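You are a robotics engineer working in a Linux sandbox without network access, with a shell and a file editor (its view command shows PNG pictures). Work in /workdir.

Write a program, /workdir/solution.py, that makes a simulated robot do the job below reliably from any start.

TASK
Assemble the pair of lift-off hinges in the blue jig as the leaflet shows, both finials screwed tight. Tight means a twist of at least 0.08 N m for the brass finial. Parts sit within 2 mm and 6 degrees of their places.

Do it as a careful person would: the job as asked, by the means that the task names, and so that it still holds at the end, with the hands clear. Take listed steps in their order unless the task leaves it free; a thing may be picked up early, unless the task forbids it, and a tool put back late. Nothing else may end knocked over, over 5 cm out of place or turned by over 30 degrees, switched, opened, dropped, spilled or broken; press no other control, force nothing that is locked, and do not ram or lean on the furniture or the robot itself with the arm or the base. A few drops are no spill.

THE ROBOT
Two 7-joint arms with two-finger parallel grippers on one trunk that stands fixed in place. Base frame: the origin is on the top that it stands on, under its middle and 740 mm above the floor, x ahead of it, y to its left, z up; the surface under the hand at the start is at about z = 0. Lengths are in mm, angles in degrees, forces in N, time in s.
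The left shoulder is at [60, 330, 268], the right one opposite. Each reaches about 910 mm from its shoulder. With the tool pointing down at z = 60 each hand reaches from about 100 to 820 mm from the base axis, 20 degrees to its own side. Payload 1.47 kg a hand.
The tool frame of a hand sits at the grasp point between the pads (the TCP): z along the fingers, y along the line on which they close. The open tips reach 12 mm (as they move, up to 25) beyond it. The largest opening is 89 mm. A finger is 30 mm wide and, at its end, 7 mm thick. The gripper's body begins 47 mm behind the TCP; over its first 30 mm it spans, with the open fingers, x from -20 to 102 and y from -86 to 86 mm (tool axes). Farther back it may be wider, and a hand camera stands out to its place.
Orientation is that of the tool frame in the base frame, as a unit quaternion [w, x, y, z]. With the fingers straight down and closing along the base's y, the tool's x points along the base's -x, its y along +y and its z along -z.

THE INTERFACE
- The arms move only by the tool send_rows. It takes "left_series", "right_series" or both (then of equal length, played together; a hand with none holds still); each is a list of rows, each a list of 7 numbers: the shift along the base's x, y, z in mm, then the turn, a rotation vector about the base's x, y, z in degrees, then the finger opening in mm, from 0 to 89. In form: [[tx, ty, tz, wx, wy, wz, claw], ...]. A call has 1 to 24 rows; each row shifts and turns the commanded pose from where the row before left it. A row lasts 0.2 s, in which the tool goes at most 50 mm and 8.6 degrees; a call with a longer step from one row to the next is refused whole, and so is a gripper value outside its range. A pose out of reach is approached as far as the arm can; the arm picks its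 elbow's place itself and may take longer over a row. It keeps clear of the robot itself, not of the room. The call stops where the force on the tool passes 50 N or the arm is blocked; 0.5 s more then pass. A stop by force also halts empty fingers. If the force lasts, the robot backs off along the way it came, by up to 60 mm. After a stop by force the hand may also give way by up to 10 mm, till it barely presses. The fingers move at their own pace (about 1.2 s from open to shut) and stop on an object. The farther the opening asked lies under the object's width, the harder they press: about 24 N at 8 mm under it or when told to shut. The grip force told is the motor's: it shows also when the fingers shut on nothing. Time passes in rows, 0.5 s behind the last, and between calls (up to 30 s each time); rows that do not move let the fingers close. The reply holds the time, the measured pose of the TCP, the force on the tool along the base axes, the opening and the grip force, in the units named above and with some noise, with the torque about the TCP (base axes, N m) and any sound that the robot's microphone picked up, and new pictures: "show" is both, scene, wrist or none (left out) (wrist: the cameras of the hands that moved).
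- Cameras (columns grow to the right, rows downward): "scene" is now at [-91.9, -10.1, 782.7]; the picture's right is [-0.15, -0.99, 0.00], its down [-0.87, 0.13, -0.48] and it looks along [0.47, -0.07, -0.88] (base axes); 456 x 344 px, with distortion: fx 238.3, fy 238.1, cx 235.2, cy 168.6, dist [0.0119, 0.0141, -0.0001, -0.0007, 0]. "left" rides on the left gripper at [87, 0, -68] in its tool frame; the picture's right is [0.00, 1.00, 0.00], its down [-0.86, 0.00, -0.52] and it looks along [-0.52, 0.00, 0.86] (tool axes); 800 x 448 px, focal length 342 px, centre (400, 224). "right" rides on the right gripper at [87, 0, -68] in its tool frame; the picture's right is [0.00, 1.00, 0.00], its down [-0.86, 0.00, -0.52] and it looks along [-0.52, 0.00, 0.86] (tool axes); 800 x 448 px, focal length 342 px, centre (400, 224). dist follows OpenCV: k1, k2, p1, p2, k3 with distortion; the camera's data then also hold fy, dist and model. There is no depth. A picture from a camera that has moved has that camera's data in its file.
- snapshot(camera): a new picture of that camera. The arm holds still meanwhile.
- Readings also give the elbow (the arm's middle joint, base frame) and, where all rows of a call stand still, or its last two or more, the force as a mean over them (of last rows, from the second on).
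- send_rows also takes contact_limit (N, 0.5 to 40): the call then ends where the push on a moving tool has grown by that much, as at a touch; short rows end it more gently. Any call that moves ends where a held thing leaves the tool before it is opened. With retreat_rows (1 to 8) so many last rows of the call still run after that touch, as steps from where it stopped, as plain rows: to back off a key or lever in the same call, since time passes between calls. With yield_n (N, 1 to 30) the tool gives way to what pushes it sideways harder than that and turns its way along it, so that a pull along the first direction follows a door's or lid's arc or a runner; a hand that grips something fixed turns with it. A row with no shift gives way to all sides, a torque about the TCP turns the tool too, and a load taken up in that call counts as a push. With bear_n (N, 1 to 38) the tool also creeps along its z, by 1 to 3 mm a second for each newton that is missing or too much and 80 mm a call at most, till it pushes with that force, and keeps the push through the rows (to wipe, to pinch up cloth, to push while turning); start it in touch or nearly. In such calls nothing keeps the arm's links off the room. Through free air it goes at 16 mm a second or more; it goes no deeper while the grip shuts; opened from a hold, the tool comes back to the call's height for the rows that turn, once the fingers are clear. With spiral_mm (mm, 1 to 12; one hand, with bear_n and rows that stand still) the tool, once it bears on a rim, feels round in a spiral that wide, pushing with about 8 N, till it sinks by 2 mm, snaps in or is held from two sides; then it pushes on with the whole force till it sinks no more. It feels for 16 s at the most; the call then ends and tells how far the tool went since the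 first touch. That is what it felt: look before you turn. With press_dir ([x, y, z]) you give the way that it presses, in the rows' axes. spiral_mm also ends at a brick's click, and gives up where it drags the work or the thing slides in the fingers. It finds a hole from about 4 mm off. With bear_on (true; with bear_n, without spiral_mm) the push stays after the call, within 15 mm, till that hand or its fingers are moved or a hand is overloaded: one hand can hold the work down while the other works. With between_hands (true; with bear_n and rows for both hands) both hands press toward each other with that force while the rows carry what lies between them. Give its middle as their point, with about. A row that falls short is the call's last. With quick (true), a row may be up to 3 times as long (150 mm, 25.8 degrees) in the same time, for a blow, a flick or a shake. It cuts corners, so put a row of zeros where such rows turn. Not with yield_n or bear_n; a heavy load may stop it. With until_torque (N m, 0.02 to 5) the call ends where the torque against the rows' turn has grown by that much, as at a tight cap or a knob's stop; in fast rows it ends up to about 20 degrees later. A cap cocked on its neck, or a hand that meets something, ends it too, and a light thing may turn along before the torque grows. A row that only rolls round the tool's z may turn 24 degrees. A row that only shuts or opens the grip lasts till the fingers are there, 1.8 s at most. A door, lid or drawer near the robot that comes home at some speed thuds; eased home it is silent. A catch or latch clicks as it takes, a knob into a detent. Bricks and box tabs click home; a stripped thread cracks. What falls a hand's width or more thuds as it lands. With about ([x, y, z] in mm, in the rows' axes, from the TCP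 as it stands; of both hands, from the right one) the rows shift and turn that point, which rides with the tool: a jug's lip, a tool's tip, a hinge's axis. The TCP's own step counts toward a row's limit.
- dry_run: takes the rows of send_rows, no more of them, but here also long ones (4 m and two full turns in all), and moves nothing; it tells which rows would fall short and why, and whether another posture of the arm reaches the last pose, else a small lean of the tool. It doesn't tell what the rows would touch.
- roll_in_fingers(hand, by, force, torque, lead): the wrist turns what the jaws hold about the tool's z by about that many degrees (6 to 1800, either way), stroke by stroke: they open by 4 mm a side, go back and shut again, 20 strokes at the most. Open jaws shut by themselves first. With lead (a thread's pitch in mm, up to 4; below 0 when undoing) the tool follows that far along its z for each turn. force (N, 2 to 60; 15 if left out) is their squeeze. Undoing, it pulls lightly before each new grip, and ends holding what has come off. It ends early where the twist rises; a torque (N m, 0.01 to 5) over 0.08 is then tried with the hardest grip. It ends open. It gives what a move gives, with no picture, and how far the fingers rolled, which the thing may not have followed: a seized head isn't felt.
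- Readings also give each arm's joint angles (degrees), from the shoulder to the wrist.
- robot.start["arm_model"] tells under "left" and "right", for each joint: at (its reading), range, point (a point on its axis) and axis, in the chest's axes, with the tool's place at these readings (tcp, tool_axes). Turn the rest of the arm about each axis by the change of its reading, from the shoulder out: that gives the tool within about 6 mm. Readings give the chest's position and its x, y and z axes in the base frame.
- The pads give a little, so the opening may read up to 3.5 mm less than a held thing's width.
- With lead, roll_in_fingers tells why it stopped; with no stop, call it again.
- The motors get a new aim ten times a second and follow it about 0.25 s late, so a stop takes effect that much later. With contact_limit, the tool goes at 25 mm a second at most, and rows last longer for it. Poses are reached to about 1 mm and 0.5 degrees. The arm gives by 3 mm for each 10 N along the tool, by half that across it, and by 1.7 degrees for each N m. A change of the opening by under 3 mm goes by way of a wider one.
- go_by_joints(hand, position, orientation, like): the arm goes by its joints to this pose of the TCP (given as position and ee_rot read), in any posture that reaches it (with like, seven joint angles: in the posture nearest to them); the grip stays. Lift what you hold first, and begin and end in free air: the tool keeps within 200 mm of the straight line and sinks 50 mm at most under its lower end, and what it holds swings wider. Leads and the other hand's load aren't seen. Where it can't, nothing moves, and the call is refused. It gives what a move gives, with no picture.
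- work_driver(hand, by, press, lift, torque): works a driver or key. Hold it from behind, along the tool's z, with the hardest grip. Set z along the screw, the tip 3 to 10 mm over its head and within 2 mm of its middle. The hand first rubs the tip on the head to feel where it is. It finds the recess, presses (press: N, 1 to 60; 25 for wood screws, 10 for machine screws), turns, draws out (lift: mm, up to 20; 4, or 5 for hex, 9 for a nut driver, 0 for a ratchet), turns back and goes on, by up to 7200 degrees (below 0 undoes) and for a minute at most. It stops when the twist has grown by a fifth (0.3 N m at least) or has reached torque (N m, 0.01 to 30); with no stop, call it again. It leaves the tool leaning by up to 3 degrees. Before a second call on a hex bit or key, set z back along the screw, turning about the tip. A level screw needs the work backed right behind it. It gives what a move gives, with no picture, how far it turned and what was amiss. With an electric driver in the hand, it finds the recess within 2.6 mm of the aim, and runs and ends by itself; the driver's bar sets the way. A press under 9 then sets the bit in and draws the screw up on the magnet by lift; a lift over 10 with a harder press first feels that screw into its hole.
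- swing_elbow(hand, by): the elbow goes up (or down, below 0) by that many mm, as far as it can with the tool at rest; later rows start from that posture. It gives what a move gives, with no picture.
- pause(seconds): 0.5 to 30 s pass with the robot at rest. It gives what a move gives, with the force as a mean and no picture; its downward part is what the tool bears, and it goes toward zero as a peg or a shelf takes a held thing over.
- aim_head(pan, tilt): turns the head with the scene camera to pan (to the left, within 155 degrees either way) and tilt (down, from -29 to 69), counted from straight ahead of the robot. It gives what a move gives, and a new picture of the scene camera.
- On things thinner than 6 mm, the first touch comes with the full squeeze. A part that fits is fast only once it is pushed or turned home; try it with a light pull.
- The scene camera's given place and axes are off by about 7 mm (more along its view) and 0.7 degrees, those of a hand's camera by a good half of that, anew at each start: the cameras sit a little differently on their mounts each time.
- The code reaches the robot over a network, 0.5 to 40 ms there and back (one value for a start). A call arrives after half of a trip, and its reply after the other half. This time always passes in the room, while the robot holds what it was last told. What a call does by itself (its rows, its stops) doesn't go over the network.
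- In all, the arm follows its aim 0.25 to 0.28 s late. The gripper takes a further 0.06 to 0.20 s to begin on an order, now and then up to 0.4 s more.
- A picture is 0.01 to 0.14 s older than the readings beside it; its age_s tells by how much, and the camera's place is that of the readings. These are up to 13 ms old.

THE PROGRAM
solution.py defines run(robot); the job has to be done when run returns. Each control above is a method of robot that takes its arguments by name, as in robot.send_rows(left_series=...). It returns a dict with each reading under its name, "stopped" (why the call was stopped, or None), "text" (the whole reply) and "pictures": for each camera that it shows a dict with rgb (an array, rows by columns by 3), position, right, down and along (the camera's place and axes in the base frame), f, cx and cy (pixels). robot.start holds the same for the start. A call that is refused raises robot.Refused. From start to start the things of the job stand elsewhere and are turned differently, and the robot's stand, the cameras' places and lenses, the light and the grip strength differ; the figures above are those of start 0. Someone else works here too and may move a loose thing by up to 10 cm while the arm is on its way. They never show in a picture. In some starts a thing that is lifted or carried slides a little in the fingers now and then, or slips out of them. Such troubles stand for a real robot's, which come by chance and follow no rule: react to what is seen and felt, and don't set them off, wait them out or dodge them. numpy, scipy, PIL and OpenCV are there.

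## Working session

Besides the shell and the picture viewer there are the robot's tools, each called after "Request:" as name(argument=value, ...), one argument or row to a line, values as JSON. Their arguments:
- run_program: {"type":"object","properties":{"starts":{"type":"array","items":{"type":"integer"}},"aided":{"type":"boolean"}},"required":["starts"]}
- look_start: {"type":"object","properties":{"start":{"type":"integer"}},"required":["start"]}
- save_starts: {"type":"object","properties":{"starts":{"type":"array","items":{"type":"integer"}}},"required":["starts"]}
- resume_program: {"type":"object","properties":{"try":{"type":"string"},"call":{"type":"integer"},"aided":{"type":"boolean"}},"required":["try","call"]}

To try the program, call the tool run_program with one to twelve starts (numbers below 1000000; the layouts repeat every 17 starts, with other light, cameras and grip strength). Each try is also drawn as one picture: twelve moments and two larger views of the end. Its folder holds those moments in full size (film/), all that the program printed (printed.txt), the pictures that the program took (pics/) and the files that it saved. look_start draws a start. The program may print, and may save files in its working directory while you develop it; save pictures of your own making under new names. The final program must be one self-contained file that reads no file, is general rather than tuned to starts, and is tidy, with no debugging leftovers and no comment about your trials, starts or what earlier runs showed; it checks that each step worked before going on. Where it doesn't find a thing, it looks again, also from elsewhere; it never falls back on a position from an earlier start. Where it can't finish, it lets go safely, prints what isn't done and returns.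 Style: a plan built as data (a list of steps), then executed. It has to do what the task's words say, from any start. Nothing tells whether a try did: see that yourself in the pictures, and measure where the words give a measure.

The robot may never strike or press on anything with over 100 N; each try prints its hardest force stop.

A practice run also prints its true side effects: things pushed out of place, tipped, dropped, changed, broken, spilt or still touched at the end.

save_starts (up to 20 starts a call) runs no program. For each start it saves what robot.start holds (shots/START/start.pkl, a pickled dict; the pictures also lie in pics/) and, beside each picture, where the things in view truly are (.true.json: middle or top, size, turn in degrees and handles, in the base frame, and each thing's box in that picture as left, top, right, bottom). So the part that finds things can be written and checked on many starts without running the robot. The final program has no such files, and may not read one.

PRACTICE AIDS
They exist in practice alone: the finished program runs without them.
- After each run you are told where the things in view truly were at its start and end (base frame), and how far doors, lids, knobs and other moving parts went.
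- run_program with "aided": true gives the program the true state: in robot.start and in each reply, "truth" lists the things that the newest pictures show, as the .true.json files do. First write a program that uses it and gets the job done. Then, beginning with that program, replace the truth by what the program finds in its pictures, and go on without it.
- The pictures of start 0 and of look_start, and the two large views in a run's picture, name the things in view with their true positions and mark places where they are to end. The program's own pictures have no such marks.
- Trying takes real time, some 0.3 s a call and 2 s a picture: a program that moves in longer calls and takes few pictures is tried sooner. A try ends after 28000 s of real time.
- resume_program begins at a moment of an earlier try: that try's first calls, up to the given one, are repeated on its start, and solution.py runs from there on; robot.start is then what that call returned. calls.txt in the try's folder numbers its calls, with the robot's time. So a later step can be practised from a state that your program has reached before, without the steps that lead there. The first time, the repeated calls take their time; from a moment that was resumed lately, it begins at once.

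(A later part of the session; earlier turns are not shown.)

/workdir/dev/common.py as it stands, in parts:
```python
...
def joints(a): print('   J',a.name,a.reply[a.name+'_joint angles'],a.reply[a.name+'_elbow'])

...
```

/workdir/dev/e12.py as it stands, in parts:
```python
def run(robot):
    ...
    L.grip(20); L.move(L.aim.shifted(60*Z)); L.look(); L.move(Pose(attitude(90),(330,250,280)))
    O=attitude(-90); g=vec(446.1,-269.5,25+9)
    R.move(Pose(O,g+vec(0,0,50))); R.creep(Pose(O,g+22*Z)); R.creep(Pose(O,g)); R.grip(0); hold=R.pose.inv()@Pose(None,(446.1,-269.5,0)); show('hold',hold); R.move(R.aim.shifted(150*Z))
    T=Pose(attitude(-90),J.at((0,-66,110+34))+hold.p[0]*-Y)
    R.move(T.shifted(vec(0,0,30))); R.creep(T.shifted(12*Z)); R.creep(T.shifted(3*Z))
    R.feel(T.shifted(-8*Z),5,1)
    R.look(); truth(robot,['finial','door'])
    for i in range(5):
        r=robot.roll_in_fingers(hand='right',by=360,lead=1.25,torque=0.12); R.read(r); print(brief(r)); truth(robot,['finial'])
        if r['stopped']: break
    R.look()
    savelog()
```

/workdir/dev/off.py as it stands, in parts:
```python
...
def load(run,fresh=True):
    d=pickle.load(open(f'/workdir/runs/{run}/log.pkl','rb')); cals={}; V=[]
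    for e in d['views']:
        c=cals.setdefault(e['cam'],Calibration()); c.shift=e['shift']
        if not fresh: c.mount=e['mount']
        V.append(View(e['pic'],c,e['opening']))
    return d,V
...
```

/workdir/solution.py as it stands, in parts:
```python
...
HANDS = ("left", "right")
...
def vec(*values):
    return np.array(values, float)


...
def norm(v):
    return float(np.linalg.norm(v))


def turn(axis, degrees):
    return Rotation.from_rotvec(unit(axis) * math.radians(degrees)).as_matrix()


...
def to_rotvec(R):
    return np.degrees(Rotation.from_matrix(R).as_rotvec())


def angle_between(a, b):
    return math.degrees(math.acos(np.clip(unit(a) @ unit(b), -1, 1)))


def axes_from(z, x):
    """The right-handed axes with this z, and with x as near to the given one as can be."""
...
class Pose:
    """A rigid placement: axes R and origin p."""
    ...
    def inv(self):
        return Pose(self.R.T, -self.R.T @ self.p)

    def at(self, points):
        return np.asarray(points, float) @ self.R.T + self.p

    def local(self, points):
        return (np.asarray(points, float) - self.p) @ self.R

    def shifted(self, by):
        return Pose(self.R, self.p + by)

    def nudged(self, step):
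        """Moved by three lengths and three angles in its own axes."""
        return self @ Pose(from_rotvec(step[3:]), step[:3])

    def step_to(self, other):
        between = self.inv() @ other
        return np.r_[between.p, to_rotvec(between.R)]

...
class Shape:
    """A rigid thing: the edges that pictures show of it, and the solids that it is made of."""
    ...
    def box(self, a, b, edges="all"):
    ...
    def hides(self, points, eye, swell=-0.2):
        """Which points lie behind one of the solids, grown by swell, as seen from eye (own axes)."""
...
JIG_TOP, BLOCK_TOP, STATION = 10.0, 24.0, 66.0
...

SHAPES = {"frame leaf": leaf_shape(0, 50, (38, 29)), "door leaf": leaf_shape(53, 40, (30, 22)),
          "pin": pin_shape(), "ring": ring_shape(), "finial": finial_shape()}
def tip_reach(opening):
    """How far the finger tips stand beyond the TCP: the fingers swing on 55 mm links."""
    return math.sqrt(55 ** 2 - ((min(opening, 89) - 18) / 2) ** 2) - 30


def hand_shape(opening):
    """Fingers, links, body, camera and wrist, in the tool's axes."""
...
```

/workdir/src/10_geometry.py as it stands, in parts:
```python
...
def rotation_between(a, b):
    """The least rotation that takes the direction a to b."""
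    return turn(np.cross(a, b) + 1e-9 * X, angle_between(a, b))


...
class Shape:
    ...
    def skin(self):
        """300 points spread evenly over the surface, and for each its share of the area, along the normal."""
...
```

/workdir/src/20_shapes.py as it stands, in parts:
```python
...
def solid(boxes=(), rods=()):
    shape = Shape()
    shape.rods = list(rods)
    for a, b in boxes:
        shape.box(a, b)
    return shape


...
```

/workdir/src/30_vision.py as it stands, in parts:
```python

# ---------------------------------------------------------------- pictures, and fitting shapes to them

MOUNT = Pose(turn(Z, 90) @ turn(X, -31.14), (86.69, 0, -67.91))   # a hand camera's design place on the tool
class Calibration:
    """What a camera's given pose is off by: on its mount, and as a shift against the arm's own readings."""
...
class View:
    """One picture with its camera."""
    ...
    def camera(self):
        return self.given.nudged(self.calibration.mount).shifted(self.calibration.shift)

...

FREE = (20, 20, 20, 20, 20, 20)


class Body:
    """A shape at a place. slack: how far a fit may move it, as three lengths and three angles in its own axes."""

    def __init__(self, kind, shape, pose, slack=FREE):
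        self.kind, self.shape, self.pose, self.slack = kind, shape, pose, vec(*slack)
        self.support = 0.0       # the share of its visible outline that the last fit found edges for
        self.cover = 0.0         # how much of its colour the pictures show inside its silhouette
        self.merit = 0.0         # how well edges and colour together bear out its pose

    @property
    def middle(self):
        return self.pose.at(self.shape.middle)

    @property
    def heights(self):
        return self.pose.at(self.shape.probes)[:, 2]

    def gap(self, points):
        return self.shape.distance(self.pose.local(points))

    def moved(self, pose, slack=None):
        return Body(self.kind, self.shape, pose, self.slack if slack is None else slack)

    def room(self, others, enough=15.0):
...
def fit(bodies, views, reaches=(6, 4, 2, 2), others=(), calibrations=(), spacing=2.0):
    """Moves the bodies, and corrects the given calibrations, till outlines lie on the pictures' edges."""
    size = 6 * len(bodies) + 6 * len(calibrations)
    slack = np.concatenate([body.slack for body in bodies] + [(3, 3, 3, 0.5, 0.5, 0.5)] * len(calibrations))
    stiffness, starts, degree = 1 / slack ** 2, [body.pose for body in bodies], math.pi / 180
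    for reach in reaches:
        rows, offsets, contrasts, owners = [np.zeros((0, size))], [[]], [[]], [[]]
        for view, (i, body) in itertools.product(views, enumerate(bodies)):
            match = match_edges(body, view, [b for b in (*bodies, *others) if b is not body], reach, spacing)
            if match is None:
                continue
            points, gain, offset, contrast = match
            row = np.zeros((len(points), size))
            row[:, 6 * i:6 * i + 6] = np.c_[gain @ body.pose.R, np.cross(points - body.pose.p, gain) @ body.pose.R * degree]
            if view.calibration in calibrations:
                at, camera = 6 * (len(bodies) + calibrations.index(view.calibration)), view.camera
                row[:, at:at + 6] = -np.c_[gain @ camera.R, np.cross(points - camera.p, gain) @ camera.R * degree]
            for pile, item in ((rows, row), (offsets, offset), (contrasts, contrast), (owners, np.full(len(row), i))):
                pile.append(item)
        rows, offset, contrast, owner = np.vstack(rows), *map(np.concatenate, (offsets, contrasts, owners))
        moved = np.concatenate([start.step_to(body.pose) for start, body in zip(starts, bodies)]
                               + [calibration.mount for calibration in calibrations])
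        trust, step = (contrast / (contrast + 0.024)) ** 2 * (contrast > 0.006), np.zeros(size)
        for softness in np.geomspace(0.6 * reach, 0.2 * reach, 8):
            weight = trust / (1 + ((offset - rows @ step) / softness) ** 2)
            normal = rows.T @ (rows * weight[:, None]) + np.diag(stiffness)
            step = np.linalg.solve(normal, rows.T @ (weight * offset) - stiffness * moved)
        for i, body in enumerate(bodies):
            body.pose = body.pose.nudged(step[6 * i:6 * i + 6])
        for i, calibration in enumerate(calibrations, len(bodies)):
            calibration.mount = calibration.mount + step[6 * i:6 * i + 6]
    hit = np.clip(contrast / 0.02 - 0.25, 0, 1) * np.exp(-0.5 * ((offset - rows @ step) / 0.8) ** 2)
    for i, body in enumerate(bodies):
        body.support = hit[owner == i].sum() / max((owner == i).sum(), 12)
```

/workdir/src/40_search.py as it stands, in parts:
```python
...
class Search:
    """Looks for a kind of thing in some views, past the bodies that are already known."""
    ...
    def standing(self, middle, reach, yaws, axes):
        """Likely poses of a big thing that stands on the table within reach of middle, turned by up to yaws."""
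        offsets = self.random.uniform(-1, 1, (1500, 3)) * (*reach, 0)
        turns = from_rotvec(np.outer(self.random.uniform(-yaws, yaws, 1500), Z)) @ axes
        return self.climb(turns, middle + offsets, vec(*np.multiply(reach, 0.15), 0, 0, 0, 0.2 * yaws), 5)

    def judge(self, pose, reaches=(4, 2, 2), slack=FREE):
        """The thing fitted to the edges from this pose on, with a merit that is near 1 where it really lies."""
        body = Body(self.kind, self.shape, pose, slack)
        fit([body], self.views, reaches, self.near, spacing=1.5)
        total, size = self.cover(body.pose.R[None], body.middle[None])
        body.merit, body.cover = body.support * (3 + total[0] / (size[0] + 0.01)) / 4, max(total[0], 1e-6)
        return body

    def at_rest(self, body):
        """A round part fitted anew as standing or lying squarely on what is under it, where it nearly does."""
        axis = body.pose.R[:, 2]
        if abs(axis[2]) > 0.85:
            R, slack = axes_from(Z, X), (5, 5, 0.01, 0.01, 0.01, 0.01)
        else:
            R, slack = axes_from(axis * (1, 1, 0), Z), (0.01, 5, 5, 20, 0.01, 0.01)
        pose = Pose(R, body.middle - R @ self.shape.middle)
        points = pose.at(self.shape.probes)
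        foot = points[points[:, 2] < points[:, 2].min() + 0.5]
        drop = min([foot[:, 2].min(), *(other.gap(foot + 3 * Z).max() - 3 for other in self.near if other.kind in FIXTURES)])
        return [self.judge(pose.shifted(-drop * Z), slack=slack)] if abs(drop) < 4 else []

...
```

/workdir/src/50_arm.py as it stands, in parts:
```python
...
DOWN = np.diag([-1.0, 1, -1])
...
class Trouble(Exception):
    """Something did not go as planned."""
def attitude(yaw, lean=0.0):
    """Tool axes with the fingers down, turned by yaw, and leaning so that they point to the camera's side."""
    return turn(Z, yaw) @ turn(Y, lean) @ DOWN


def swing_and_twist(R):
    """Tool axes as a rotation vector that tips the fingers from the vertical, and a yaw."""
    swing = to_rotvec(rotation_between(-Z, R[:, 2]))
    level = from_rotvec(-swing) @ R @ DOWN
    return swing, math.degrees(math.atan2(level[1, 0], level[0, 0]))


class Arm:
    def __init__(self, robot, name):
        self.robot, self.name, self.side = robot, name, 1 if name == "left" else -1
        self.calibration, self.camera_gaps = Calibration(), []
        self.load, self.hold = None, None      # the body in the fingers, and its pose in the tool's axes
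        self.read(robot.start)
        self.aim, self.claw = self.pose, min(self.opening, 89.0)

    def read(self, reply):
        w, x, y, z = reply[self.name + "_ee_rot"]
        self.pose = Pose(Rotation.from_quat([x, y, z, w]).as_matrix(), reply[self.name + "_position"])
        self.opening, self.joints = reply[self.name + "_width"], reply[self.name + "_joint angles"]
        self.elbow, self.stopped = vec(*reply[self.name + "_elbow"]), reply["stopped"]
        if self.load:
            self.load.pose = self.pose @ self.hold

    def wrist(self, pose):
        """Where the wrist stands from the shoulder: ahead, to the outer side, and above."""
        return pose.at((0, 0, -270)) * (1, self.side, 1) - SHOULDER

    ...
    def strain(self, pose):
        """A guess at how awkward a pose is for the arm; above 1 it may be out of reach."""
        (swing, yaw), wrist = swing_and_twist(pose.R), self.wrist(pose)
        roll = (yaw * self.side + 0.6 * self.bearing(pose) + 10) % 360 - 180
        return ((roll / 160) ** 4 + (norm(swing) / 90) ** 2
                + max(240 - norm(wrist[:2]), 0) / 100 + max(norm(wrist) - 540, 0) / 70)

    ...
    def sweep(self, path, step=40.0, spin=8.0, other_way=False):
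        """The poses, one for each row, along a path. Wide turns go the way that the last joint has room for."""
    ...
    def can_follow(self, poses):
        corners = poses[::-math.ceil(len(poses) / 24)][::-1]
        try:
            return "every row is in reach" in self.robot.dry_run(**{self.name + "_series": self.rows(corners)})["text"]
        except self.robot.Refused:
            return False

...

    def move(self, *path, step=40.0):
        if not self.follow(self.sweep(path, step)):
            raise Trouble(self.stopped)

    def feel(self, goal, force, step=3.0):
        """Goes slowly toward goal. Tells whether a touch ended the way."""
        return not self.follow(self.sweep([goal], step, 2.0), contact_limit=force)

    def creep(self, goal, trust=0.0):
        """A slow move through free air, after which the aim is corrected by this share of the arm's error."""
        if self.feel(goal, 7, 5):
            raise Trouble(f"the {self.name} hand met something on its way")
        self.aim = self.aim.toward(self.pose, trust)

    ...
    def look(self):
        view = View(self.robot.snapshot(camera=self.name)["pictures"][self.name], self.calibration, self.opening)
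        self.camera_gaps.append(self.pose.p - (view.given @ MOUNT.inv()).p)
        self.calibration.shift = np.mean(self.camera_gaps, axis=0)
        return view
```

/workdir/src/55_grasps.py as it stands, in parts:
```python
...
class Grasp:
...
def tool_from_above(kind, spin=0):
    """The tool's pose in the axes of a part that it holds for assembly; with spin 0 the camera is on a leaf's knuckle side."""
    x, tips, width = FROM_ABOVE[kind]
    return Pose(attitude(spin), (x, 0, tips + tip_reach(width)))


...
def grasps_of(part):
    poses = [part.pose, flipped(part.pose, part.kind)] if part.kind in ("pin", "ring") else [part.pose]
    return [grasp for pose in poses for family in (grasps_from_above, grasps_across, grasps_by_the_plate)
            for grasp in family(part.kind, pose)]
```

```bash
cd /workdir; python3 - <<'E'
import re
p='src/30_vision.py'; s=open(p).read()
s=s.replace('''    """A shape at a place. slack: how far a fit may move it, as three lengths and three angles in its own axes."""

    def __init__(self, kind, shape, pose, slack=FREE):
        self.kind, self.shape, self.pose, self.slack = kind, shape, pose, vec(*slack)
''','''    """A shape at a place. A fit may move it by slack: three lengths and three angles in the axes of a pivot."""

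    def __init__(self, kind, shape, pose, slack=FREE, pivot=None):
        self.kind, self.shape, self.pose, self.slack = kind, shape, pose, vec(*slack)
        self.pivot = pose.inv() @ (pivot or pose)
''')
s=s.replace('''    def moved(self, pose, slack=None):
        return Body(self.kind, self.shape, pose, self.slack if slack is None else slack)
''','''    def moved(self, pose, slack=FREE, pivot=None):
        return Body(self.kind, self.shape, pose, slack, pivot)
''')
s=s.replace('''    stiffness, starts, degree = 1 / slack ** 2, [body.pose for body in bodies], math.pi / 180
    for reach in reaches:
''','''    stiffness, starts, degree = 1 / slack ** 2, [body.pose @ body.pivot for body in bodies], math.pi / 180
    for reach in reaches:
        pivots = [body.pose @ body.pivot for body in bodies]
''')
s=s.replace('''np.c_[gain @ body.pose.R, np.cross(points - body.pose.p, gain) @ body.pose.R * degree]''','''np.c_[gain @ pivots[i].R, np.cross(points - pivots[i].p, gain) @ pivots[i].R * degree]''')
s=s.replace('''[start.step_to(body.pose) for start, body in zip(starts, bodies)]''','''[start.step_to(pivot) for start, pivot in zip(starts, pivots)]''')
s=s.replace('''            body.pose = body.pose.nudged(step[6 * i:6 * i + 6])''','''            body.pose = pivots[i].nudged(step[6 * i:6 * i + 6]) @ body.pivot.inv()''')
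open(p,'w').write(s)
p='src/40_search.py'; s=open(p).read()
s=s.replace('''    def judge(self, pose, reaches=(4, 2, 2), slack=FREE):
        """The thing fitted to the edges from this pose on, with a merit that is near 1 where it really lies."""
        body = Body(self.kind, self.shape, pose, slack)
''','''    def judge(self, pose, reaches=(4, 2, 2), slack=FREE):
        """The thing fitted to the edges from this pose on, with a merit that is near 1 where it really lies."""
        body = Body(self.kind, self.shape, pose, slack, Pose(None, pose.at(self.shape.middle)))
''')
s=s.replace('''            R, slack = axes_from(Z, X), (5, 5, 0.01, 0.01, 0.01, 0.01)
        else:
            R, slack = axes_from(axis * (1, 1, 0), Z), (0.01, 5, 5, 20, 0.01, 0.01)
        pose = Pose(R, body.middle - R @ self.shape.middle)
''','XXX')
s=s.replace('''        if abs(axis[2]) > 0.85:
XXX''','''        R = axes_from(Z if abs(axis[2]) > 0.85 else axis * (1, 1, 0), X)
        pose = Pose(R, body.middle - R @ self.shape.middle)
''')
s=s.replace("self.judge(pose.shifted(-drop * Z), slack=slack)","self.judge(pose.shifted(-drop * Z), slack=FLAT)")
open(p,'w').write(s)
p='src/30_vision.py'; s=open(p).read()
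s=s.replace('''FREE = (20, 20, 20, 20, 20, 20)
''','''FREE = (20, 20, 20, 20, 20, 20)
FLAT = (10, 10, 0.01, 0.01, 0.01, 10)
''')
open(p,'w').write(s)
p='src/50_arm.py'; s=open(p).read()
s=s.replace('''        self.load, self.hold = None, None      # the body in the fingers, and its pose in the tool's axes
''','''        self.load, self.hold, self.use = None, None, None    # what it holds, how it lies in the tool's axes, and what for
''')
s=s.replace('''    def move(self, *path, step=40.0):
        if not self.follow(self.sweep(path, step)):
            raise Trouble(self.stopped)
''','''    def go(self, poses):
        if not self.follow(poses):
            raise Trouble(self.stopped)

    def move(self, goal, step=40.0):
        self.go(self.sweep([goal], step))
''')
open(p,'w').write(s)
E
cat > src/60_bench.py <<'E'


# ---------------------------------------------------------------- what stands on the table

# A part's place in the jig: its yaw at the left station, its height, and how far above that it begins to enter.
PLACES = {"frame leaf": (90, 10, 18), "pin": (0, 22, 35), "ring": (0, 57, 41), "door leaf": (-90, 10, 35),
          "finial": (0, 105, 4)}
# Where a part is first looked for, in the jig's axes on its left: the yaw, the place, and how far round it.
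STORES = {"frame leaf": (90, (20, 218, 8), 0), "pin": (0, (-85, 195, 8), 0), "ring": (0, (-85, 240, BLOCK_TOP), 75),
          "door leaf": (0, (0, 240, -45), 720), "finial": (0, (0, 240, 0), 720)}
HOLDERS = (("rack", rack_shape, (20, 280, 0)), ("block", block_shape, (-85, 240, 0)))
LEAFLET_MIDDLE, LEAFLET_LEAN = (230, 0, 134), 29.5
PATCH = vec(-290, -470, 0), vec(190, 470, 0)      # the corners of this job's patch of the table, from the jig
CONVINCING = 0.42                                 # the least merit at which a part counts as found


class Part(Body):
    def __init__(self, kind, side, jig):
        mirror, (yaw, height, self.entry), (store_yaw, store, self.scatter) = vec(1, side, 1), PLACES[kind], STORES[kind]
        self.side, self.goal = side, jig @ Pose(turn(Z, side * yaw), (0, side * STATION, height))
        self.store = jig @ Pose(turn(Z, side * store_yaw), store * mirror)
        super().__init__(kind, SHAPES[kind], self.store)
        self.name = f"{'left' if side > 0 else 'right'} {kind}"
        self.sure, self.done, self.failures = False, False, 0

    def off_goal(self):
        """How far it is from its place: aside and in height (mm), and in angle (degrees)."""
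        shift = self.middle - self.goal.at(self.shape.middle)
        angles = [angle_between(self.pose.R[:, i], self.goal.R[:, i]) for i in ((0, 2) if "leaf" in self.kind else (2,))]
        return norm(shift[:2]), shift[2], min(angles[0], 180 - angles[0]) if self.kind in ("pin", "ring") else max(angles)


class Bench:
    def __init__(self):
        self.table = Body("table", solid([((-100, -700, -40), (700, 700, 0))]), Pose())
        self.posts = [Body("robot", solid(rods=[(0, 70, 50), (0, 350, 42)]), Pose())]
        self.posts += [Body("robot", solid(rods=[(0, 14, 65), (0, 330, 51)]), Pose(None, (60, side * 330, 0))) for side in (1, -1)]
        self.jig, self.fixtures, self.leaflet, self.limits, self.parts = Pose(None, (300, 0, 0)), [], [], [], {}

    def known(self, but=None):
        return [*self.posts, *self.fixtures, *self.leaflet, *(part for part in self.parts.values() if part is not but)]

    def obstacles(self, but=None):
        return self.known(but) + self.limits

    def hinges(self):
        """The two hinges as they will stand in the end."""
        return [part.moved(part.goal) for part in self.parts.values()]

    def set_leaflet(self, pose):
        self.leaflet = [Body("leaflet", solid([((0, -212, -6), (170, 212, 297))]), pose)]

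    def glimpse_jig(self, view):
        """Finds the jig roughly. The leaflet behind it, the wall and the neighbours' patches are kept clear of."""
        search = Search("jig", [view], self.posts)
        for spot in search.spots((100, -500, 12), (600, 500, 12), 5)[:1]:
            pose = search.standing(spot, (30, 30), 80, np.eye(3))[0]
            self.jig = Pose(pose.R, pose.p * (1, 1, 0))
            R = self.jig.R @ turn(Y, LEAFLET_LEAN)
            self.set_leaflet(Pose(R, self.jig.at(LEAFLET_MIDDLE) - R @ SHAPES["leaflet"].middle))
            zones = [((700, -700, 0), (800, 700, 500))]
            for side in (1, -1):
                zones += [((-100, pose.p[1] + side * PATCH[1][1], 0), (700, side * 900, 45)),
                          ((-100, side * 700, 0), (700, side * 900, 200))]
            self.limits = [Body("limit", solid([zone]), Pose()) for zone in zones]
            return True
        return False

    def measure_fixtures(self, views):
        """Fits the jig, the racks and the blocks, and with them the hand cameras' places on their mounts."""
        pose = Search("jig", views, self.posts).standing(self.jig.at(SHAPES["jig"].middle), (40, 40), 10, self.jig.R)[0]
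        layout = [("jig", SHAPES["jig"], vec(0, 0, 0))]
        layout += [(kind, shape(side), place * vec(1, side, 1)) for kind, shape, place in HOLDERS for side in (1, -1)]
        plates, calibrations = Shape(), list(dict.fromkeys(view.calibration for view in views))
        for _, shape, place in layout:
            plates.box(*(shape.boxes[0] + place), "top")
        whole = Body("jig", plates, Pose(pose.R, pose.p * (1, 1, 0)), FLAT)
        fit([whole], views, (16, 12, 8, 6, 4), calibrations=calibrations, spacing=5)
        fixtures = [Body(kind, shape, whole.pose @ Pose(None, place), np.divide(FLAT, 5)) for kind, shape, place in layout]
        fit(fixtures, views, (3, 2, 2), calibrations=calibrations, spacing=3)
        if fixtures[0].support < 0.55:
            raise Trouble("the pictures do not show the jig clearly")
        self.jig, self.fixtures = fixtures[0].pose, fixtures

    def measure_leaflet(self, views, scene):
        search = Search("leaflet", [scene, *views], self.posts)
        poses = search.standing(self.jig.at(LEAFLET_MIDDLE), (110, 220), 20, self.jig.R @ turn(Y, LEAFLET_LEAN))
        sheets = [Body("leaflet", search.shape, pose, (10, 10, 0.3, 1, 0.05, 2)) for pose in poses[:3]]
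        for sheet in sheets:
            fit([sheet], views, (20, 14, 8, 4, 2), spacing=5)
        self.set_leaflet(max(sheets, key=lambda sheet: sheet.support).pose)

    def list_parts(self, views):
        self.parts = {}
        for kind in PLACES:
            for side in (1, -1):
                part = self.parts[kind, side] = Part(kind, side, self.jig)
                part.sure = self.recognise(part, views, [] if part.scatter else [part.store], part.middle, part.scatter)
            left, right = self.parts[kind, 1], self.parts[kind, -1]
            if left.middle[1] < right.middle[1]:
                left.pose, left.sure, right.pose, right.sure = right.pose, right.sure, left.pose, left.sure

    def recognise(self, part, views, guesses, centre, reach):
        """Seeks the part at the guessed poses, and by its colour within reach of centre. Tells whether it is found."""
        known, found = self.known(part), []
        for pose in guesses:
            body = Search(part.kind, views, known, pose.at(part.shape.middle)).judge(pose, slack=(1, 1, 0.3, 0.3, 0.3, 1))
            if norm(body.pose.step_to(pose)[:3]) < 4:
                found.append((body.merit + 0.05, body))
        if reach:
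            lo, hi = np.maximum(centre - reach, self.jig.p + PATCH[0]), np.minimum(centre + reach, self.jig.p + PATCH[1])
            for spot in Search(part.kind, views, known).spots((*lo[:2], 3), (*hi[:2], 39))[:4]:
                body = Search(part.kind, views, known, spot).part_at(spot)
                found.append((body.merit, body))
        merit, body = max(found, key=lambda pair: pair[0], default=(0, None))
        if merit > CONVINCING:
            part.pose = body.pose
        return merit > CONVINCING
E
cat > src/70_crew.py <<'E'


# ---------------------------------------------------------------- both arms: getting about, and looking

# The views over one half of the patch: the point looked at from the jig, the TCP's height, its yaw and its lean.
OVERVIEW = (((-40, 300), 280, 90, 25), ((-10, 130), 175, 50, 12), ((-30, 230), 170, 135, 10),
            ((-70, 200), 280, 180, 15), ((-50, 60), 260, 215, 15), ((-20, 300), 190, 255, 20))


def viewpoint(target, R, height):
    """The tool's pose, with these axes and at this height, from which its camera looks at target."""
    sight, eye = R @ MOUNT.R @ vec(0, -0.15, 1), R @ MOUNT.p
    return Pose(R, target - eye + sight * (height + eye[2] - target[2]) / sight[2])


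class Crew:
    def __init__(self, robot, bench):
        self.robot, self.bench = robot, bench
        self.arms = [Arm(robot, name) for name in HANDS]

    def other(self, arm):
        return self.arms[arm is self.arms[0]]

    def holder(self, part):
        return next((arm for arm in self.arms if arm.load is part), None)

    def room(self, arm, pose, enough=15.0):
        """How far the hand and its load would stay from everything else."""
        others = self.bench.obstacles(arm.load) + self.other(arm).bodies(self.other(arm).pose)[:1]
        return min(body.room(others, enough) for body in arm.bodies(pose))

    def raised(self, arm, pose):
        """The pose, lifted till hand and load pass over all that stands on the table."""
        tops = [part.heights.max() for part in self.bench.parts.values() if not self.holder(part)]
        lowest = min(body.heights.min() for body in arm.bodies(pose))
        return pose.shifted(max(max([110, *tops]) + 18 - lowest, 0) * Z)

    def route(self, arm, goal, beyond=()):
        """Rows that go up, over and down to goal, from where the arm can also reach the poses beyond; or None."""
        start, end = self.raised(arm, arm.aim), self.raised(arm, goal)
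        hub, margin = vec(300, arm.side * 130, 290), min(10, self.room(arm, start) - 1)
        for vias, other_way in itertools.product(([], [Pose(start.R, hub), Pose(end.R, hub)]), (False, True)):
            legs = [start, *vias, end, goal, *beyond]
            up, over, down, further = (arm.sweep(legs[:count], other_way=other_way)
                                       for count in (1, 2 + len(vias), 3 + len(vias), None))
            if all(self.room(arm, pose, 10) >= margin for pose in over[len(up):]) and arm.can_follow(further):
                return down
        return None

    def ready(self, arm, opening=None):
        """Lifts the hand over everything, and sets its empty fingers."""
        above = self.raised(arm, arm.aim)
        if above.p[2] > arm.aim.p[2] + 3:
            arm.move(above, 25)
        if opening is not None and opening != arm.claw:
            arm.grip(opening)

    def park(self, arm):
        place = Pose(attitude(arm.side * 90), (280, arm.side * np.clip(430 + arm.side * self.bench.jig.p[1], 380, 520), 320))
        if norm(arm.aim.step_to(place)) > 30:
            self.ready(arm, None if arm.load else 89)
            arm.go(self.route(arm, place) or arm.sweep([place]))

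    def reach_for(self, options):
        """Goes to the first of the options (arm, goal, poses beyond, ...) that can be reached, and returns it."""
        for option in itertools.islice(options, 40):
            arm, goal, beyond = option[:3]
            if not self.other(arm).load:
                self.park(self.other(arm))
            rows = self.route(arm, goal, beyond)
            if rows:
                return rows, option
        raise Trouble("no arm finds a way there")

    def scene(self):
        """Pictures of the head's camera: as it stands, and then turned to other sides."""
        yield View(self.robot.snapshot(camera="scene")["pictures"]["scene"], Calibration())
        for pan in (0, 25, -25):
            yield View(self.robot.aim_head(pan=pan, tilt=58)["pictures"]["scene"], Calibration())

    def overview(self, veer=0.0):
        views = []
        for arm in self.arms:
            self.park(self.other(arm))
            self.ready(arm, 89)
            for (x, y), height, yaw, lean in OVERVIEW:
                pose = viewpoint(self.bench.jig.at((x, y * arm.side, 10)), attitude((yaw - veer) * arm.side, lean), height)
                rows = self.route(arm, pose.shifted(max(200 - norm(arm.wrist(pose)[:2]), 0) * X))
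                if rows:
                    arm.go(rows)
                    views.append(arm.look())
        return views

    def look_round(self, part, count=3):
        """Near views of the place where the part is thought to be, from different sides."""
        target, known = part.middle, self.bench.known(part)
        points = part.pose.at(part.shape.skin[0][:20])
        arm = min((arm for arm in self.arms if not arm.load), key=lambda arm: norm(arm.wrist(Pose(DOWN, target))) + 0.1 * norm(arm.aim.p - target))
        self.ready(arm, 89)
        options, views = [], []
        for yaw, lean, height in itertools.product(range(0, 360, 30), (-15, 0, 20), (100, 165, 230)):
            pose = viewpoint(target, attitude(yaw, lean), height)
            eye = (pose @ MOUNT).p
            hidden = np.any([body.shape.hides(body.pose.local(points), body.pose.local(eye)) for body in known], axis=0)
            options.append((arm.strain(pose) + norm(eye - target) / 120 + 2 * hidden.mean(), pose, eye - target))

        def rank(option):
            return option[0] + sum(max(2 - angle_between(option[2], view.camera.p - target) / 22, 0) for view in views)

        for _ in range(count):
            rows, _ = self.reach_for((arm, pose, []) for _, pose, _ in sorted(options, key=rank) if self.room(arm, pose) >= 15)
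            arm.go(rows)
            views.append(arm.look())
        return views

    def find(self, part):
        """Looks for a part where it was last, then round there, then all over the patch."""
        bench, guesses = self.bench, [part.pose, part.goal] + [part.store] * (not part.scatter)
        part.sure = bench.recognise(part, self.look_round(part), guesses, part.middle, 130)
        for veer in (0, 25):
            if not part.sure and bench.recognise(part, self.overview(veer), guesses, part.middle, 1000):
                part.sure = bench.recognise(part, self.look_round(part), [part.pose], part.middle, 40)
        if not part.sure:
            raise Trouble(f"the {part.name} is nowhere to be seen")
E
cat > src/80_job.py <<'E'


# ---------------------------------------------------------------- handling the parts

HOVER = 45.0
TIGHT = 0.12                                    # N m, with a margin over the twist that is asked for
IN_FINGERS = (3, 0.1, 0.05, 0.1, 0.05, 0.1)     # the slack of a part that has not slid, in the tool's axes
SLID = (5, 0.3, 5, 1, 10, 1)


def pads(width):
    """The middle of the pads' ends, in the tool's axes."""
    return Pose(None, (0, 0, tip_reach(width) - 8))


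def settled(planned, seen, width):
    """A hold as shutting fingers leave it: centred and squared by them, and otherwise as seen."""
    slide = pads(width).step_to(seen @ planned.inv() @ pads(width)) * (1, 0, 1, 0, 1, 0)
    return pads(width).nudged(slide) @ pads(width).inv() @ planned


class Job:
    def __init__(self, robot):
        self.robot, self.bench, self.random = robot, Bench(), np.random.default_rng(2)
        self.crew = Crew(robot, self.bench)

    # Taking hold

    def room_for(self, grasp, part, others):
        """How far the hand stays from other things on its way down to a grasp; 0 if there is no way."""
        room = 8.0
        for opening, height in ((grasp.width, 2.5), *((grasp.opening, height) for height in (2.5, 10, 25, HOVER))):
            hand = Body("hand", hand_shape(round(opening)), grasp.tool.shifted(height * Z))
            if hand.heights.min() < 1 or opening > grasp.width and hand.room([part], 3) < 3:
                return 0
            room = hand.room(others, room)
            if room < 1.2:
                return 0
        return room

    def station_poses(self, part, hold):
        """The tool's poses that put a part so held in its place."""
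        spins = [0] if "leaf" in part.kind else range(0, 360, 15)
        return [part.goal @ Pose(turn(Z, spin)) @ hold.inv() for spin in spins]

    def ways_to_take(self, part, body, others):
        """The arms and grasps for a part that lies like body, the best first."""
        ways = []
        for grasp in grasps_of(body):
            room = self.room_for(grasp, body, others)
            for arm in self.crew.arms if room else ():
                rank = 3 * grasp.use + grasp.cost + 4 / room + arm.strain(grasp.tool) + norm(arm.wrist(grasp.tool)) / 500
                if grasp.use == FIT:
                    rank += min(map(arm.strain, self.station_poses(part, grasp.hold)))
                ways.append((rank + 0.4 * part.failures * self.random.random(), arm, grasp))
        return [way[1:] for way in sorted(ways, key=lambda way: way[0])]

    def take(self, part):
        """Shuts a hand on the part where it lies."""
        others = self.bench.obstacles(part)
        ways = self.ways_to_take(part, part, others)
        rows, (arm, _, _, grasp) = self.crew.reach_for((arm, grasp.tool.shifted(HOVER * Z), [grasp.tool], grasp) for arm, grasp in ways)
        arm.grip(grasp.opening)
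        arm.go(rows)
        part.sure = False
        seen = Search(part.kind, [arm.look()], self.bench.known(part), part.middle).judge(part.pose, (6, 4, 2, 2), FLAT)
        if seen.merit < 0.35 or norm(seen.middle - part.middle) > 4:
            raise Trouble(f"the {part.name} is not where it was")
        change = seen.pose @ part.pose.inv()
        tool, part.pose = Pose(grasp.tool.R, change.at(grasp.tool.p)), change @ grasp.part_pose
        grazing = Body("hand", hand_shape(round(grasp.width)), tool).room([self.bench.table, *others]) < 0.8
        arm.creep(tool.shifted(18 * Z), 0.8)
        arm.creep(tool.shifted(6 * Z), 0.4)
        if arm.feel(tool.shifted(-3 * grazing * Z), 4, 1.5):
            if arm.pose.p[2] > tool.p[2] + 4:
                raise Trouble(f"the fingers met something on their way to the {part.name}")
            arm.move(arm.aim.shifted((tip_reach(grasp.width) - tip_reach(grasp.opening) + 0.1) * Z))
        self.clasp(arm, part, grasp)
        return arm

    def clasp(self, arm, part, grasp):
        arm.grip(0)
        if not max(1.5, grasp.width - 4) < arm.opening < grasp.width + 2.5:
            arm.grip(grasp.opening)
            raise Trouble(f"the fingers did not shut on the {part.name} as they should")
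        arm.load, arm.use, arm.hold = part, grasp.use, settled(grasp.hold, arm.pose.inv() @ part.pose, grasp.width)

    def lift(self, arm):
        """Draws a part that was just taken out of what it stood in."""
        if arm.feel(arm.aim.shifted(35 * Z), 20, 5):
            self.let_go(arm)
            raise Trouble("the part does not come free")

    def let_go(self, arm):
        arm.load = None
        arm.grip(arm.opening + 14)

    def check_hold(self, arm, views, slack):
        """Fits the part in the fingers to pictures, the first of them from its own hand. Returns their support."""
        part, pivot = arm.load, views[0].tool @ pads(arm.opening)
        screens = [Body("hand", hand_shape(round(arm.opening), False), views[0].tool)]
        slides = [(0, 0, 0)] + [(x, z, tilt) for x in (0, -4, 4) for z in (0, 4) for tilt in (0, -8, 8)][1:] * (slack is SLID)
        bodies = []
        for x, z, tilt in slides:
            slid = pivot.nudged(vec(x, 0, z, 0, tilt, 0))
            bodies.append(part.moved(slid @ pivot.inv() @ views[0].tool @ arm.hold, slack, slid))
            fit(bodies[-1:], views, (6, 4, 2, 2), screens, spacing=1.5)
        best = max(bodies, key=lambda body: body.support + 0.04 * (body is bodies[0]))
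        arm.hold = views[0].tool.inv() @ best.pose
        return best.support

    # Turning a part upright

    def meetings(self, giver, taker):
        """Poses for both hands, and the taker's spin, at which a long part can change hands; the best first."""
        part, options = giver.load, []
        in_hand = axes_from(giver.hold.R[:, 2], Z)
        for x, swing, slope in itertools.product((300, 350), (0, 20, -20, 40, -40), (45, 30, 60)):
            R = axes_from(turn(Z, swing) @ turn(X, taker.side * (slope - 90)) @ Z, -Z) @ in_hand.T
            tool = Pose(R, vec(x, 0, 225) - R @ giver.hold.at(part.shape.middle))
            for spin in (0, 180) if "leaf" in part.kind else range(0, 360, 45):
                grip = tool_from_above(part.kind, spin)
                taking = tool @ giver.hold @ grip
                rank = (giver.strain(tool) + taker.strain(taking) + ("leaf" in part.kind) * spin / 400
                        + min(map(taker.strain, self.station_poses(part, grip.inv()))))
                options.append((rank + 0.2 * part.failures * self.random.random(), tool, taking, grip))
        for _, tool, taking, grip in sorted(options, key=lambda option: option[0]):
            hand = Body("hand", hand_shape(25), taking)
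            if self.crew.room(giver, tool) >= 15 and hand.room(giver.bodies(tool)[:1] + self.bench.obstacles(part)) >= 12:
                if taker.can_follow(taker.sweep([taking.nudged(vec(0, 0, -90, 0, 0, 0)), taking])):
                    yield giver, tool, [], grip

    def hand_over(self, giver):
        """The other hand takes the part by its upper end."""
        part, taker = giver.load, self.crew.other(giver)
        self.crew.park(taker)
        giver.use = SHIFT if part.failures % 3 == 2 else PASS
        rows, (_, _, _, grip) = self.crew.reach_for(self.meetings(giver, taker))
        giver.go(rows)

        def behind(distance):
            return (part.pose @ grip).nudged(vec(0, 0, -distance, 0, 0, 0))

        width = FROM_ABOVE[part.kind][2]
        taker.grip(width + 21)
        taker.go(self.crew.reach_for([(taker, behind(100), [behind(0)])])[0])
        try:
            views = [giver.look(), taker.look()]
            self.check_hold(giver, views, SLID)
            giver.grip(0)
            taker.move(behind(50), 15)
            self.check_hold(giver, [giver.look(), taker.look(), views[1]], SLID)
            giver.grip(0)
            taker.creep(behind(30), 0.8)
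            taker.creep(behind(0))
            self.clasp(taker, part, Grasp(FIT, behind(0), part.pose, width, 0))
        except Trouble:
            taker.move(taker.aim.nudged(vec(0, 0, -70, 0, 0, 0)), 15)
            raise
        self.let_go(giver)
        giver.move(giver.aim.nudged(vec(0, 0, -60, 0, 0, 0)), 12)
        self.check_hold(taker, [taker.look(), giver.look()], SLID)
        self.crew.park(giver)

    def free_places(self, arm):
        """Tool poses that set the load down on the table with room to take it again; the best first."""
        part, bench = arm.load, self.bench
        others, axis = bench.obstacles(part) + bench.hinges(), part.pose.R[:, 2]
        upright = arm.use in (FIT, STAND)
        R = rotation_between(axis, Z if upright else axis * (1, 1, 0)) @ part.pose.R
        height = (part.shape.middle @ R.T - part.shape.probes @ R.T)[:, 2].max()
        spots = bench.jig.p + [(x, y, 10) for x in range(-200, 151, 25) for y in range(-400, 401, 25)]
        spare = np.min([body.gap(spots) for body in others], axis=0) - np.ptp(part.shape.bounds, axis=0).max() / 2
        options = []
        for (spot, clear), yaw in itertools.product(zip(spots[spare > 18], spare[spare > 18]), range(0, 360, 30)):
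            pose = Pose(turn(Z, yaw) @ R, vec(*spot[:2], height) - turn(Z, yaw) @ R @ part.shape.middle)
            tool = pose @ arm.hold.inv()
            options.append((arm.strain(tool) + 25 / min(clear, 60) + norm(spot - part.middle) / 600, pose, tool))
        for _, pose, tool in sorted(options, key=lambda option: option[0]):
            hand = Body("hand", hand_shape(round(arm.opening + 14)), tool)
            if hand.room(others) >= 10:
                ways = self.ways_to_take(part, part.moved(pose), others)
                if any(grasp.use < SHIFT and taker.strain(grasp.tool) < 1 for taker, grasp in ways):
                    yield arm, tool.shifted(25 * Z), [tool]

    def set_down(self, arm):
        part = arm.load
        rows, (_, above, _) = self.crew.reach_for(self.free_places(arm))
        arm.go(rows)
        arm.feel(above.shifted(-19 * Z), 3, 4) or arm.feel(above.shifted(-35 * Z), 2.5, 1)
        self.let_go(arm)
        arm.feel(arm.aim.shifted(35 * Z), 7, 5)
        part.sure = False

    def fetch(self, part):
        """Gets the part into a hand, held for assembly; or returns None if it turns out to be in its place."""
        for _ in range(8):
            arm = self.crew.holder(part)
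            if arm is None:
                if not part.sure:
                    self.crew.find(part)
                if self.in_place(part):
                    return None
                self.lift(self.take(part))
            elif arm.use == FIT:
                return arm
            elif arm.use == PASS:
                self.hand_over(arm)
            else:
                self.set_down(arm)
        raise Trouble(f"the {part.name} cannot be taken as assembly needs it")

    # Assembly

    def in_place(self, part):
        aside, above, angle = part.off_goal()
        return aside < 2 and -2 < above < (6 if part.kind == "finial" else 2) and angle < 6

    def carry_to_station(self, arm):
        """Brings the part over its place. Returns the tool's pose that would put it there."""
        part = arm.load
        stack = [self.bench.parts[kind, part.side] for kind in PLACES if self.bench.parts[kind, part.side].done]
        clear = max(part.entry, 102 - part.pose.at(part.shape.middle)[2] * 0 - part.goal.p[2] if part.kind in ("ring", "door leaf") else 0)
        above = part.entry + 30
        tools = sorted(self.station_poses(part, arm.hold),
                       key=lambda tool: arm.strain(tool) + 10 * abs(tool.R[:, 1] @ self.bench.jig.R[:, 1]))
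        rows, (_, _, (tool,)) = self.crew.reach_for((arm, tool.shifted(above * Z), [tool]) for tool in tools[:2])
        goal = tool @ arm.hold
        arm.go(rows)
        view = arm.look()
        self.check_hold(arm, [view], IN_FINGERS)
        return goal @ arm.hold.inv()

    def lower(self, arm, tool):
        """Lowers the part onto its place till it rests. Tells how far short of it that is."""
        part = arm.load
        aside = -3 * part.side * self.bench.jig.R[:, 1] * (part.kind in ("ring", "door leaf"))
        arm.creep(tool.shifted((part.entry + 17) * Z + aside), 0.8)
        arm.creep(tool.shifted((part.entry + 7) * Z + aside), 0.4)
        arm.creep(tool.shifted((part.entry + 3) * Z), 0.4)
        arm.feel(tool.shifted(-5 * Z), 5 if part.kind == "finial" else 10, 1 if part.kind == "finial" else 2)
        return arm.pose.p[2] - tool.p[2]

    def seat(self, part):
        arm = self.fetch(part)
        if arm:
            short = self.lower(arm, self.carry_to_station(arm))
            if short > part.entry - 8:
                raise Trouble(f"the {part.name} does not enter")
            self.let_go(arm)
            part.sure = False
            arm.move(arm.aim.shifted(65 * Z), 15)
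            seen = Search(part.kind, [arm.look()], self.bench.known(part), part.middle).judge(part.goal, slack=(0.3, 0.3, 3, 0.1, 0.1, 1))
            part.pose = seen.pose
            if seen.merit < CONVINCING or not self.in_place(part):
                self.crew.find(part)
        if not self.in_place(part):
            raise Trouble(f"the {part.name} is not in its place")
        part.pose, part.done = part.goal, True

    def screw(self, part):
        arm = self.fetch(part)
        if arm:
            short = self.lower(arm, self.carry_to_station(arm))
            if not 1 < short < 7:
                raise Trouble(f"the {part.name} does not meet its thread")
        else:
            arm = self.take(part)
        arm.load, part.sure = None, False
        for _ in range(4):
            arm.read(self.robot.roll_in_fingers(hand=arm.name, by=720, lead=1.1, torque=TIGHT))
            arm.aim, arm.claw = arm.pose, arm.opening
            if arm.stopped:
                break
        tight = "rose to the torque" in (arm.stopped or "")
        arm.move(arm.aim.shifted(45 * Z), 15)
        self.crew.find(part)
        if not (tight and self.in_place(part) and part.off_goal()[1] < 2):
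            raise Trouble(f"the {part.name} is not tight")
        part.pose, part.done = part.goal, True

    # Preparation

    def survey(self):
        crew, bench = self.crew, self.bench
        for arm in crew.arms:
            crew.park(arm)
        scene = next((view for view in crew.scene() if bench.glimpse_jig(view)), None)
        if scene is None:
            raise Trouble("the jig is nowhere to be seen")
        views = crew.overview()
        bench.measure_fixtures(views)
        bench.measure_leaflet(views, scene)
        bench.list_parts(views)

    def make_room(self, part):
        """Moves a loose part that the hinges would stand on, or would keep the hands from."""
        for _ in range(3):
            if not self.crew.holder(part):
                if not part.sure:
                    self.crew.find(part)
                hinges = self.bench.hinges()
                ways = self.ways_to_take(part, part, self.bench.obstacles(part) + hinges)
                if part.room(hinges) > 8 and any(arm.strain(grasp.tool) < 1 for arm, grasp in ways):
                    return
                self.lift(self.take(part))
            self.set_down(self.crew.holder(part))
        raise Trouble(f"the {part.name} stays in the way")

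    def attempt(self, step, *parts):
        """Does a step, trying anew after trouble. Tells whether it worked."""
        for _ in range(8):
            try:
                getattr(self, step)(*parts)
                return True
            except (Trouble, self.robot.Refused) as trouble:
                print(f"{step}: {trouble}")
                for part in parts:
                    part.failures += 1
        return False


PLAN = [("make_room", kind, side) for kind in ("finial", "door leaf") for side in (1, -1)]
PLAN += [("seat", kind, side) for kind in ("frame leaf", "pin", "ring", "door leaf") for side in (1, -1)]
PLAN += [("screw", "finial", side) for side in (1, -1)]


def run(robot):
    job = Job(robot)
    if job.attempt("survey"):
        for step, kind, side in PLAN:
            if not job.attempt(step, job.bench.parts[kind, side]):
                print(f"Not done: {step} {kind} {side}")
                break
    for arm in job.crew.arms:
        job.crew.park(arm)
E
cat > dev/trace.py <<'E'


# ---- development tracing (not part of the final program)
import pickle, time, builtins, traceback
np.set_printoptions(suppress=True, precision=2, linewidth=200)
LOG=[]; EVENTS=[]; _T=open('trace.txt','w'); _t0=time.time(); STATE=dict(calls=0,truth=[],job=None)
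def say(*a):
    builtins.print(*a,file=_T,flush=True)
def print(*a):
    say('!!',*a); builtins.print(f"[c{STATE['calls']}]",*a)
def P(p): return f"{np.round(p.p,1)} r{np.round(to_rotvec(p.R),1)}"
class Spy:
    def __init__(s,robot): s._r=robot
    def __getattr__(s,n):
        v=getattr(s._r,n)
        if n in('start','Refused'): return v
        def call(**k):
            STATE['calls']+=1
            r=v(**k)
            if n=='dry_run' and 'every row is in reach' not in r['text']: say('      dry:',r['text'][:230].replace('\n',' '))
            if n=='roll_in_fingers': say('   roll',STATE['calls'],{a:b for a,b in r.items() if not a.startswith(('left_','right_','chest','head','text','pictures','truth'))},r[k['hand']+'_position'])
            if r.get('truth'): STATE['truth']=r['truth']
            return r
        return call
_follow=Arm.follow
def follow(s,poses,**k):
    try: return _follow(s,poses,**k)
    finally:
        r=s.last; e=s.pose.p-poses[-1].p; sw,tw=swing_and_twist(s.pose.R)
        say(f"   c{STATE['calls']} {s.name[0]} t{r['time']} n{len(poses)} p{np.round(s.pose.p,1)} y{tw*s.side%360:.0f} l{norm(sw):.0f} e{np.round(e,1)} F{r[s.name+'_wrist_force']} w{s.opening} j7 {s.joints[6]:.0f} el{s.elbow[2]:.0f}",*k.values(),(s.stopped or '')[:110].replace('the force on the tool changed by as much as was asked; the commanded pose now lies','TOUCH')[:90],{a:b for a,b in r.items() if not a.startswith(('left','right','chest','head','time','text','pictures','truth','stopped'))} or '')
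Arm.follow=follow
_read=Arm.read
def read(s,r): s.last=r; _read(s,r)
Arm.read=read
_View=View.__init__
def vinit(s,picture,calibration,opening=None):
    _View(s,picture,calibration,opening); s.index=len(LOG); job=STATE['job']
    LOG.append(dict(pic={k:v for k,v in picture.items() if k!='rgb'},png=cv2.imencode('.png',np.asarray(picture['rgb']))[1],cal=calibration,opening=opening,call=STATE['calls'],truth=STATE['truth'],
        parts={k:(p.pose.R,p.pose.p,p.done) for k,p in job.bench.parts.items()},
        arms=[(a.pose.R,a.pose.p,a.opening,a.load and (a.load.kind,a.load.side,a.hold.R,a.hold.p,a.use)) for a in job.crew.arms]))
    say(f'   c{STATE["calls"]} view {s.index}')
View.__init__=vinit
def true_of(b):
    T=[t for t in STATE['truth'] if b.kind in t['name']]
    if not T: return ''
    t=min(T,key=lambda t:norm(b.middle-t['centre'])); return f"| true {t['centre']} yaw {t['yaw']} tilt {t['tilt']}"
def B(b): return f"{b.kind} mid {b.middle.round(1)} tilt {angle_between(b.pose.R[:,2],Z):.1f} az {math.degrees(math.atan2(b.pose.R[1,2],b.pose.R[0,2])):.0f} sup {b.support:.2f} merit {b.merit:.2f}"
def wrap(cls,name,before=None,after=None):
    f=getattr(cls,name)
    def g(s,*a,**k):
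        t=time.process_time()
        if before: say(before(s,*a))
        r=f(s,*a,**k)
        if after: say(after(s,r,*a),f'({time.process_time()-t:.1f}s)')
        return r
    setattr(cls,name,g)
_depth=[0]
_judge,_part_at=Search.judge,Search.part_at
def judge(s,pose,*a,**k):
    b=_judge(s,pose,*a,**k)
    if not _depth[0] and s.views: say('      judge',[v.index for v in s.views],B(b),'moved',(b.middle-pose.at(b.shape.middle)).round(1))
    return b
def part_at(s,spot):
    _depth[0]+=1
    try: b=_part_at(s,spot)
    finally: _depth[0]-=1
    say('      spot',spot.round(0),[v.index for v in s.views],B(b)); return b
Search.judge,Search.part_at=judge,part_at
wrap(Job,'attempt',lambda s,step,*p:f"=== {step} {[x.name for x in p]} c{STATE['calls']} real {time.time()-_t0:.0f}")
wrap(Bench,'recognise',None,lambda s,r,p,*a:f"  recognise {r} {B(p)[:-20]} {true_of(p)}")
wrap(Bench,'measure_fixtures',None,lambda s,r,v:f"  jig {P(s.jig)} {[round(float(b.support),2) for b in s.fixtures]} {v[0].calibration.mount} {v[-1].calibration.mount}")
wrap(Bench,'measure_leaflet',None,lambda s,r,*a:f"  leaflet {P(s.leaflet[0].pose)}")
wrap(Job,'check_hold',lambda s,arm,*a:f"  hold before {P(arm.hold)}",lambda s,r,arm,V,*a:f"  hold after  {P(arm.hold)} {[v.index for v in V]} -> {r} gap {(V[0].tool.p-arm.pose.p).round(1)} {B(arm.load.moved(arm.pose@arm.hold))[:-20]} {true_of(arm.load)}")
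wrap(Job,'clasp',lambda s,arm,p,g:f"  clasp {arm.name} use {g.use} cost {g.cost:.2f} hold {P(g.hold)}")
for n in('take','hand_over','set_down','carry_to_station'): wrap(Job,n,lambda s,*a,n=n:f"- {n}")
wrap(Crew,'find',lambda s,p:f"- find {p.name}")
wrap(Job,'lower',None,lambda s,r,arm,t:f"  short {r:.1f} off {(arm.pose.p-t.p).round(1)}")
_init=Job.__init__
def jinit(s,robot): _init(s,robot); STATE['job']=s
Job.__init__=jinit
def savelog():
    b=STATE['job'].bench
    for e in LOG: c=e.pop('cal'); e.update(mount=c.mount,shift=c.shift,cam=id(c))
    pickle.dump(dict(views=LOG,fixtures=[(f.pose.R,f.pose.p) for f in b.fixtures],leaflet=[(f.pose.R,f.pose.p) for f in b.leaflet]),open('log.pkl','wb'))
_run=run
def run(robot):
    try: _run(Spy(robot))
    except Exception: say(traceback.format_exc()); raise
    finally:
        builtins.print('calls',STATE['calls'],'pictures',len(LOG),'real',round(time.time()-_t0),'cpu',round(time.process_time())); savelog()
E
cat > dev/mk.sh <<'E'
cd /workdir; cat src/[1-9]*.py dev/trace.py ${1:+dev/$1.py} > solution.py; python3 -m py_compile solution.py && rm -rf __pycache__
E
sh dev/mk.sh; python3 -m pyflakes solution.py 2>&1 | head; cat runs/017_start0/calls.txt | head -20
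```

```text
python3.13: No module named pyflakes
1 3.0 s send_rows
2 5.9 s send_rows
3 5.9 s snapshot
4 7.3 s send_rows
5 7.3 s snapshot
6 10.0 s send_rows
7 10.0 s snapshot
8 12.9 s send_rows
9 12.9 s snapshot
10 15.0 s send_rows
11 15.0 s snapshot
12 16.6 s send_rows
13 16.6 s snapshot
14 19.1 s send_rows
15 19.1 s snapshot
16 23.9 s send_rows
17 25.2 s send_rows
18 25.2 s snapshot
19 27.3 s send_rows
20 27.4 s snapshot
```

Request:
run_program(
  starts=[0],
  aided=true,
)

```text
start 0: the program ran to its end; ended at 210 s after 146 calls; force stops 0; side effects: none; picture: runs/018_start0/film.png
truly, at the start (base frame, mm): frame leaf middle [350.0, 169.0, 58.0], turned 90.0 degrees; steel pivot pin middle [245.0, 125.0, 46.0], turned -90.0 degrees; door leaf middle [271.0, 269.0, 7.0], turned 69.0 degrees; frame leaf middle [350.0, -309.0, 58.0], turned -90.0 degrees; steel pivot pin middle [245.0, -265.0, 46.0], turned -90.0 degrees; door leaf middle [373.0, -471.0, 5.0], turned -67.0 degrees; brass finial middle [408.0, 295.0, 13.0], turned -129.0 degrees; brass finial middle [446.0, -269.0, 13.0], turned 63.0 degrees; leaflet middle [590.0, -154.0, 133.0], turned -95.0 degrees
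truly, at the end (base frame, mm): frame leaf middle [330.0, 16.0, 60.0], turned 90.0 degrees; steel pivot pin middle [330.0, -5.0, 60.0], turned -135.0 degrees; brass bearing ring middle [237.0, 155.0, 27.0], turned -97.0 degrees; door leaf middle [271.0, 269.0, 7.0], turned 69.0 degrees; frame leaf middle [330.0, -156.0, 60.0], turned -90.0 degrees; door leaf middle [373.0, -471.0, 5.0], turned -67.0 degrees; brass finial middle [408.0, 295.0, 13.0], turned -129.0 degrees; brass finial middle [446.0, -269.0, 13.0], turned 63.0 degrees; grooved roller middle [310.0, 460.0, 9.0], turned -90.0 degrees; grooved roller middle [242.0, 495.0, 9.0], turned -90.0 degrees; grooved roller middle [310.0, 530.0, 9.0], turned -90.0 degrees; black bridge plate middle [400.0, 520.0, 21.0], turned -90.0 degrees; grooved roller middle [242.0, 565.0, 9.0], turned -90.0 degrees; grooved roller middle [310.0, 600.0, 9.0], turned -90.0 degrees; guide pillar middle [185.0, -770.0, 54.0], turned -90.0 degrees; hole punch middle [135.0, -770.0, 29.0], turned -90.0 degrees
[c143] seat: the right pin is not in its place
[c143] seat: no arm finds a way there
[c143] seat: no arm finds a way there
[c143] seat: no arm finds a way there
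[c143] seat: no arm finds a way there
[c143] seat: no arm finds a way there
[c143] seat: no arm finds a way there
[c143] seat: no arm finds a way there
[c143] Not done: seat pin -1
calls 146 pictures 28 real 218 cpu 36
```

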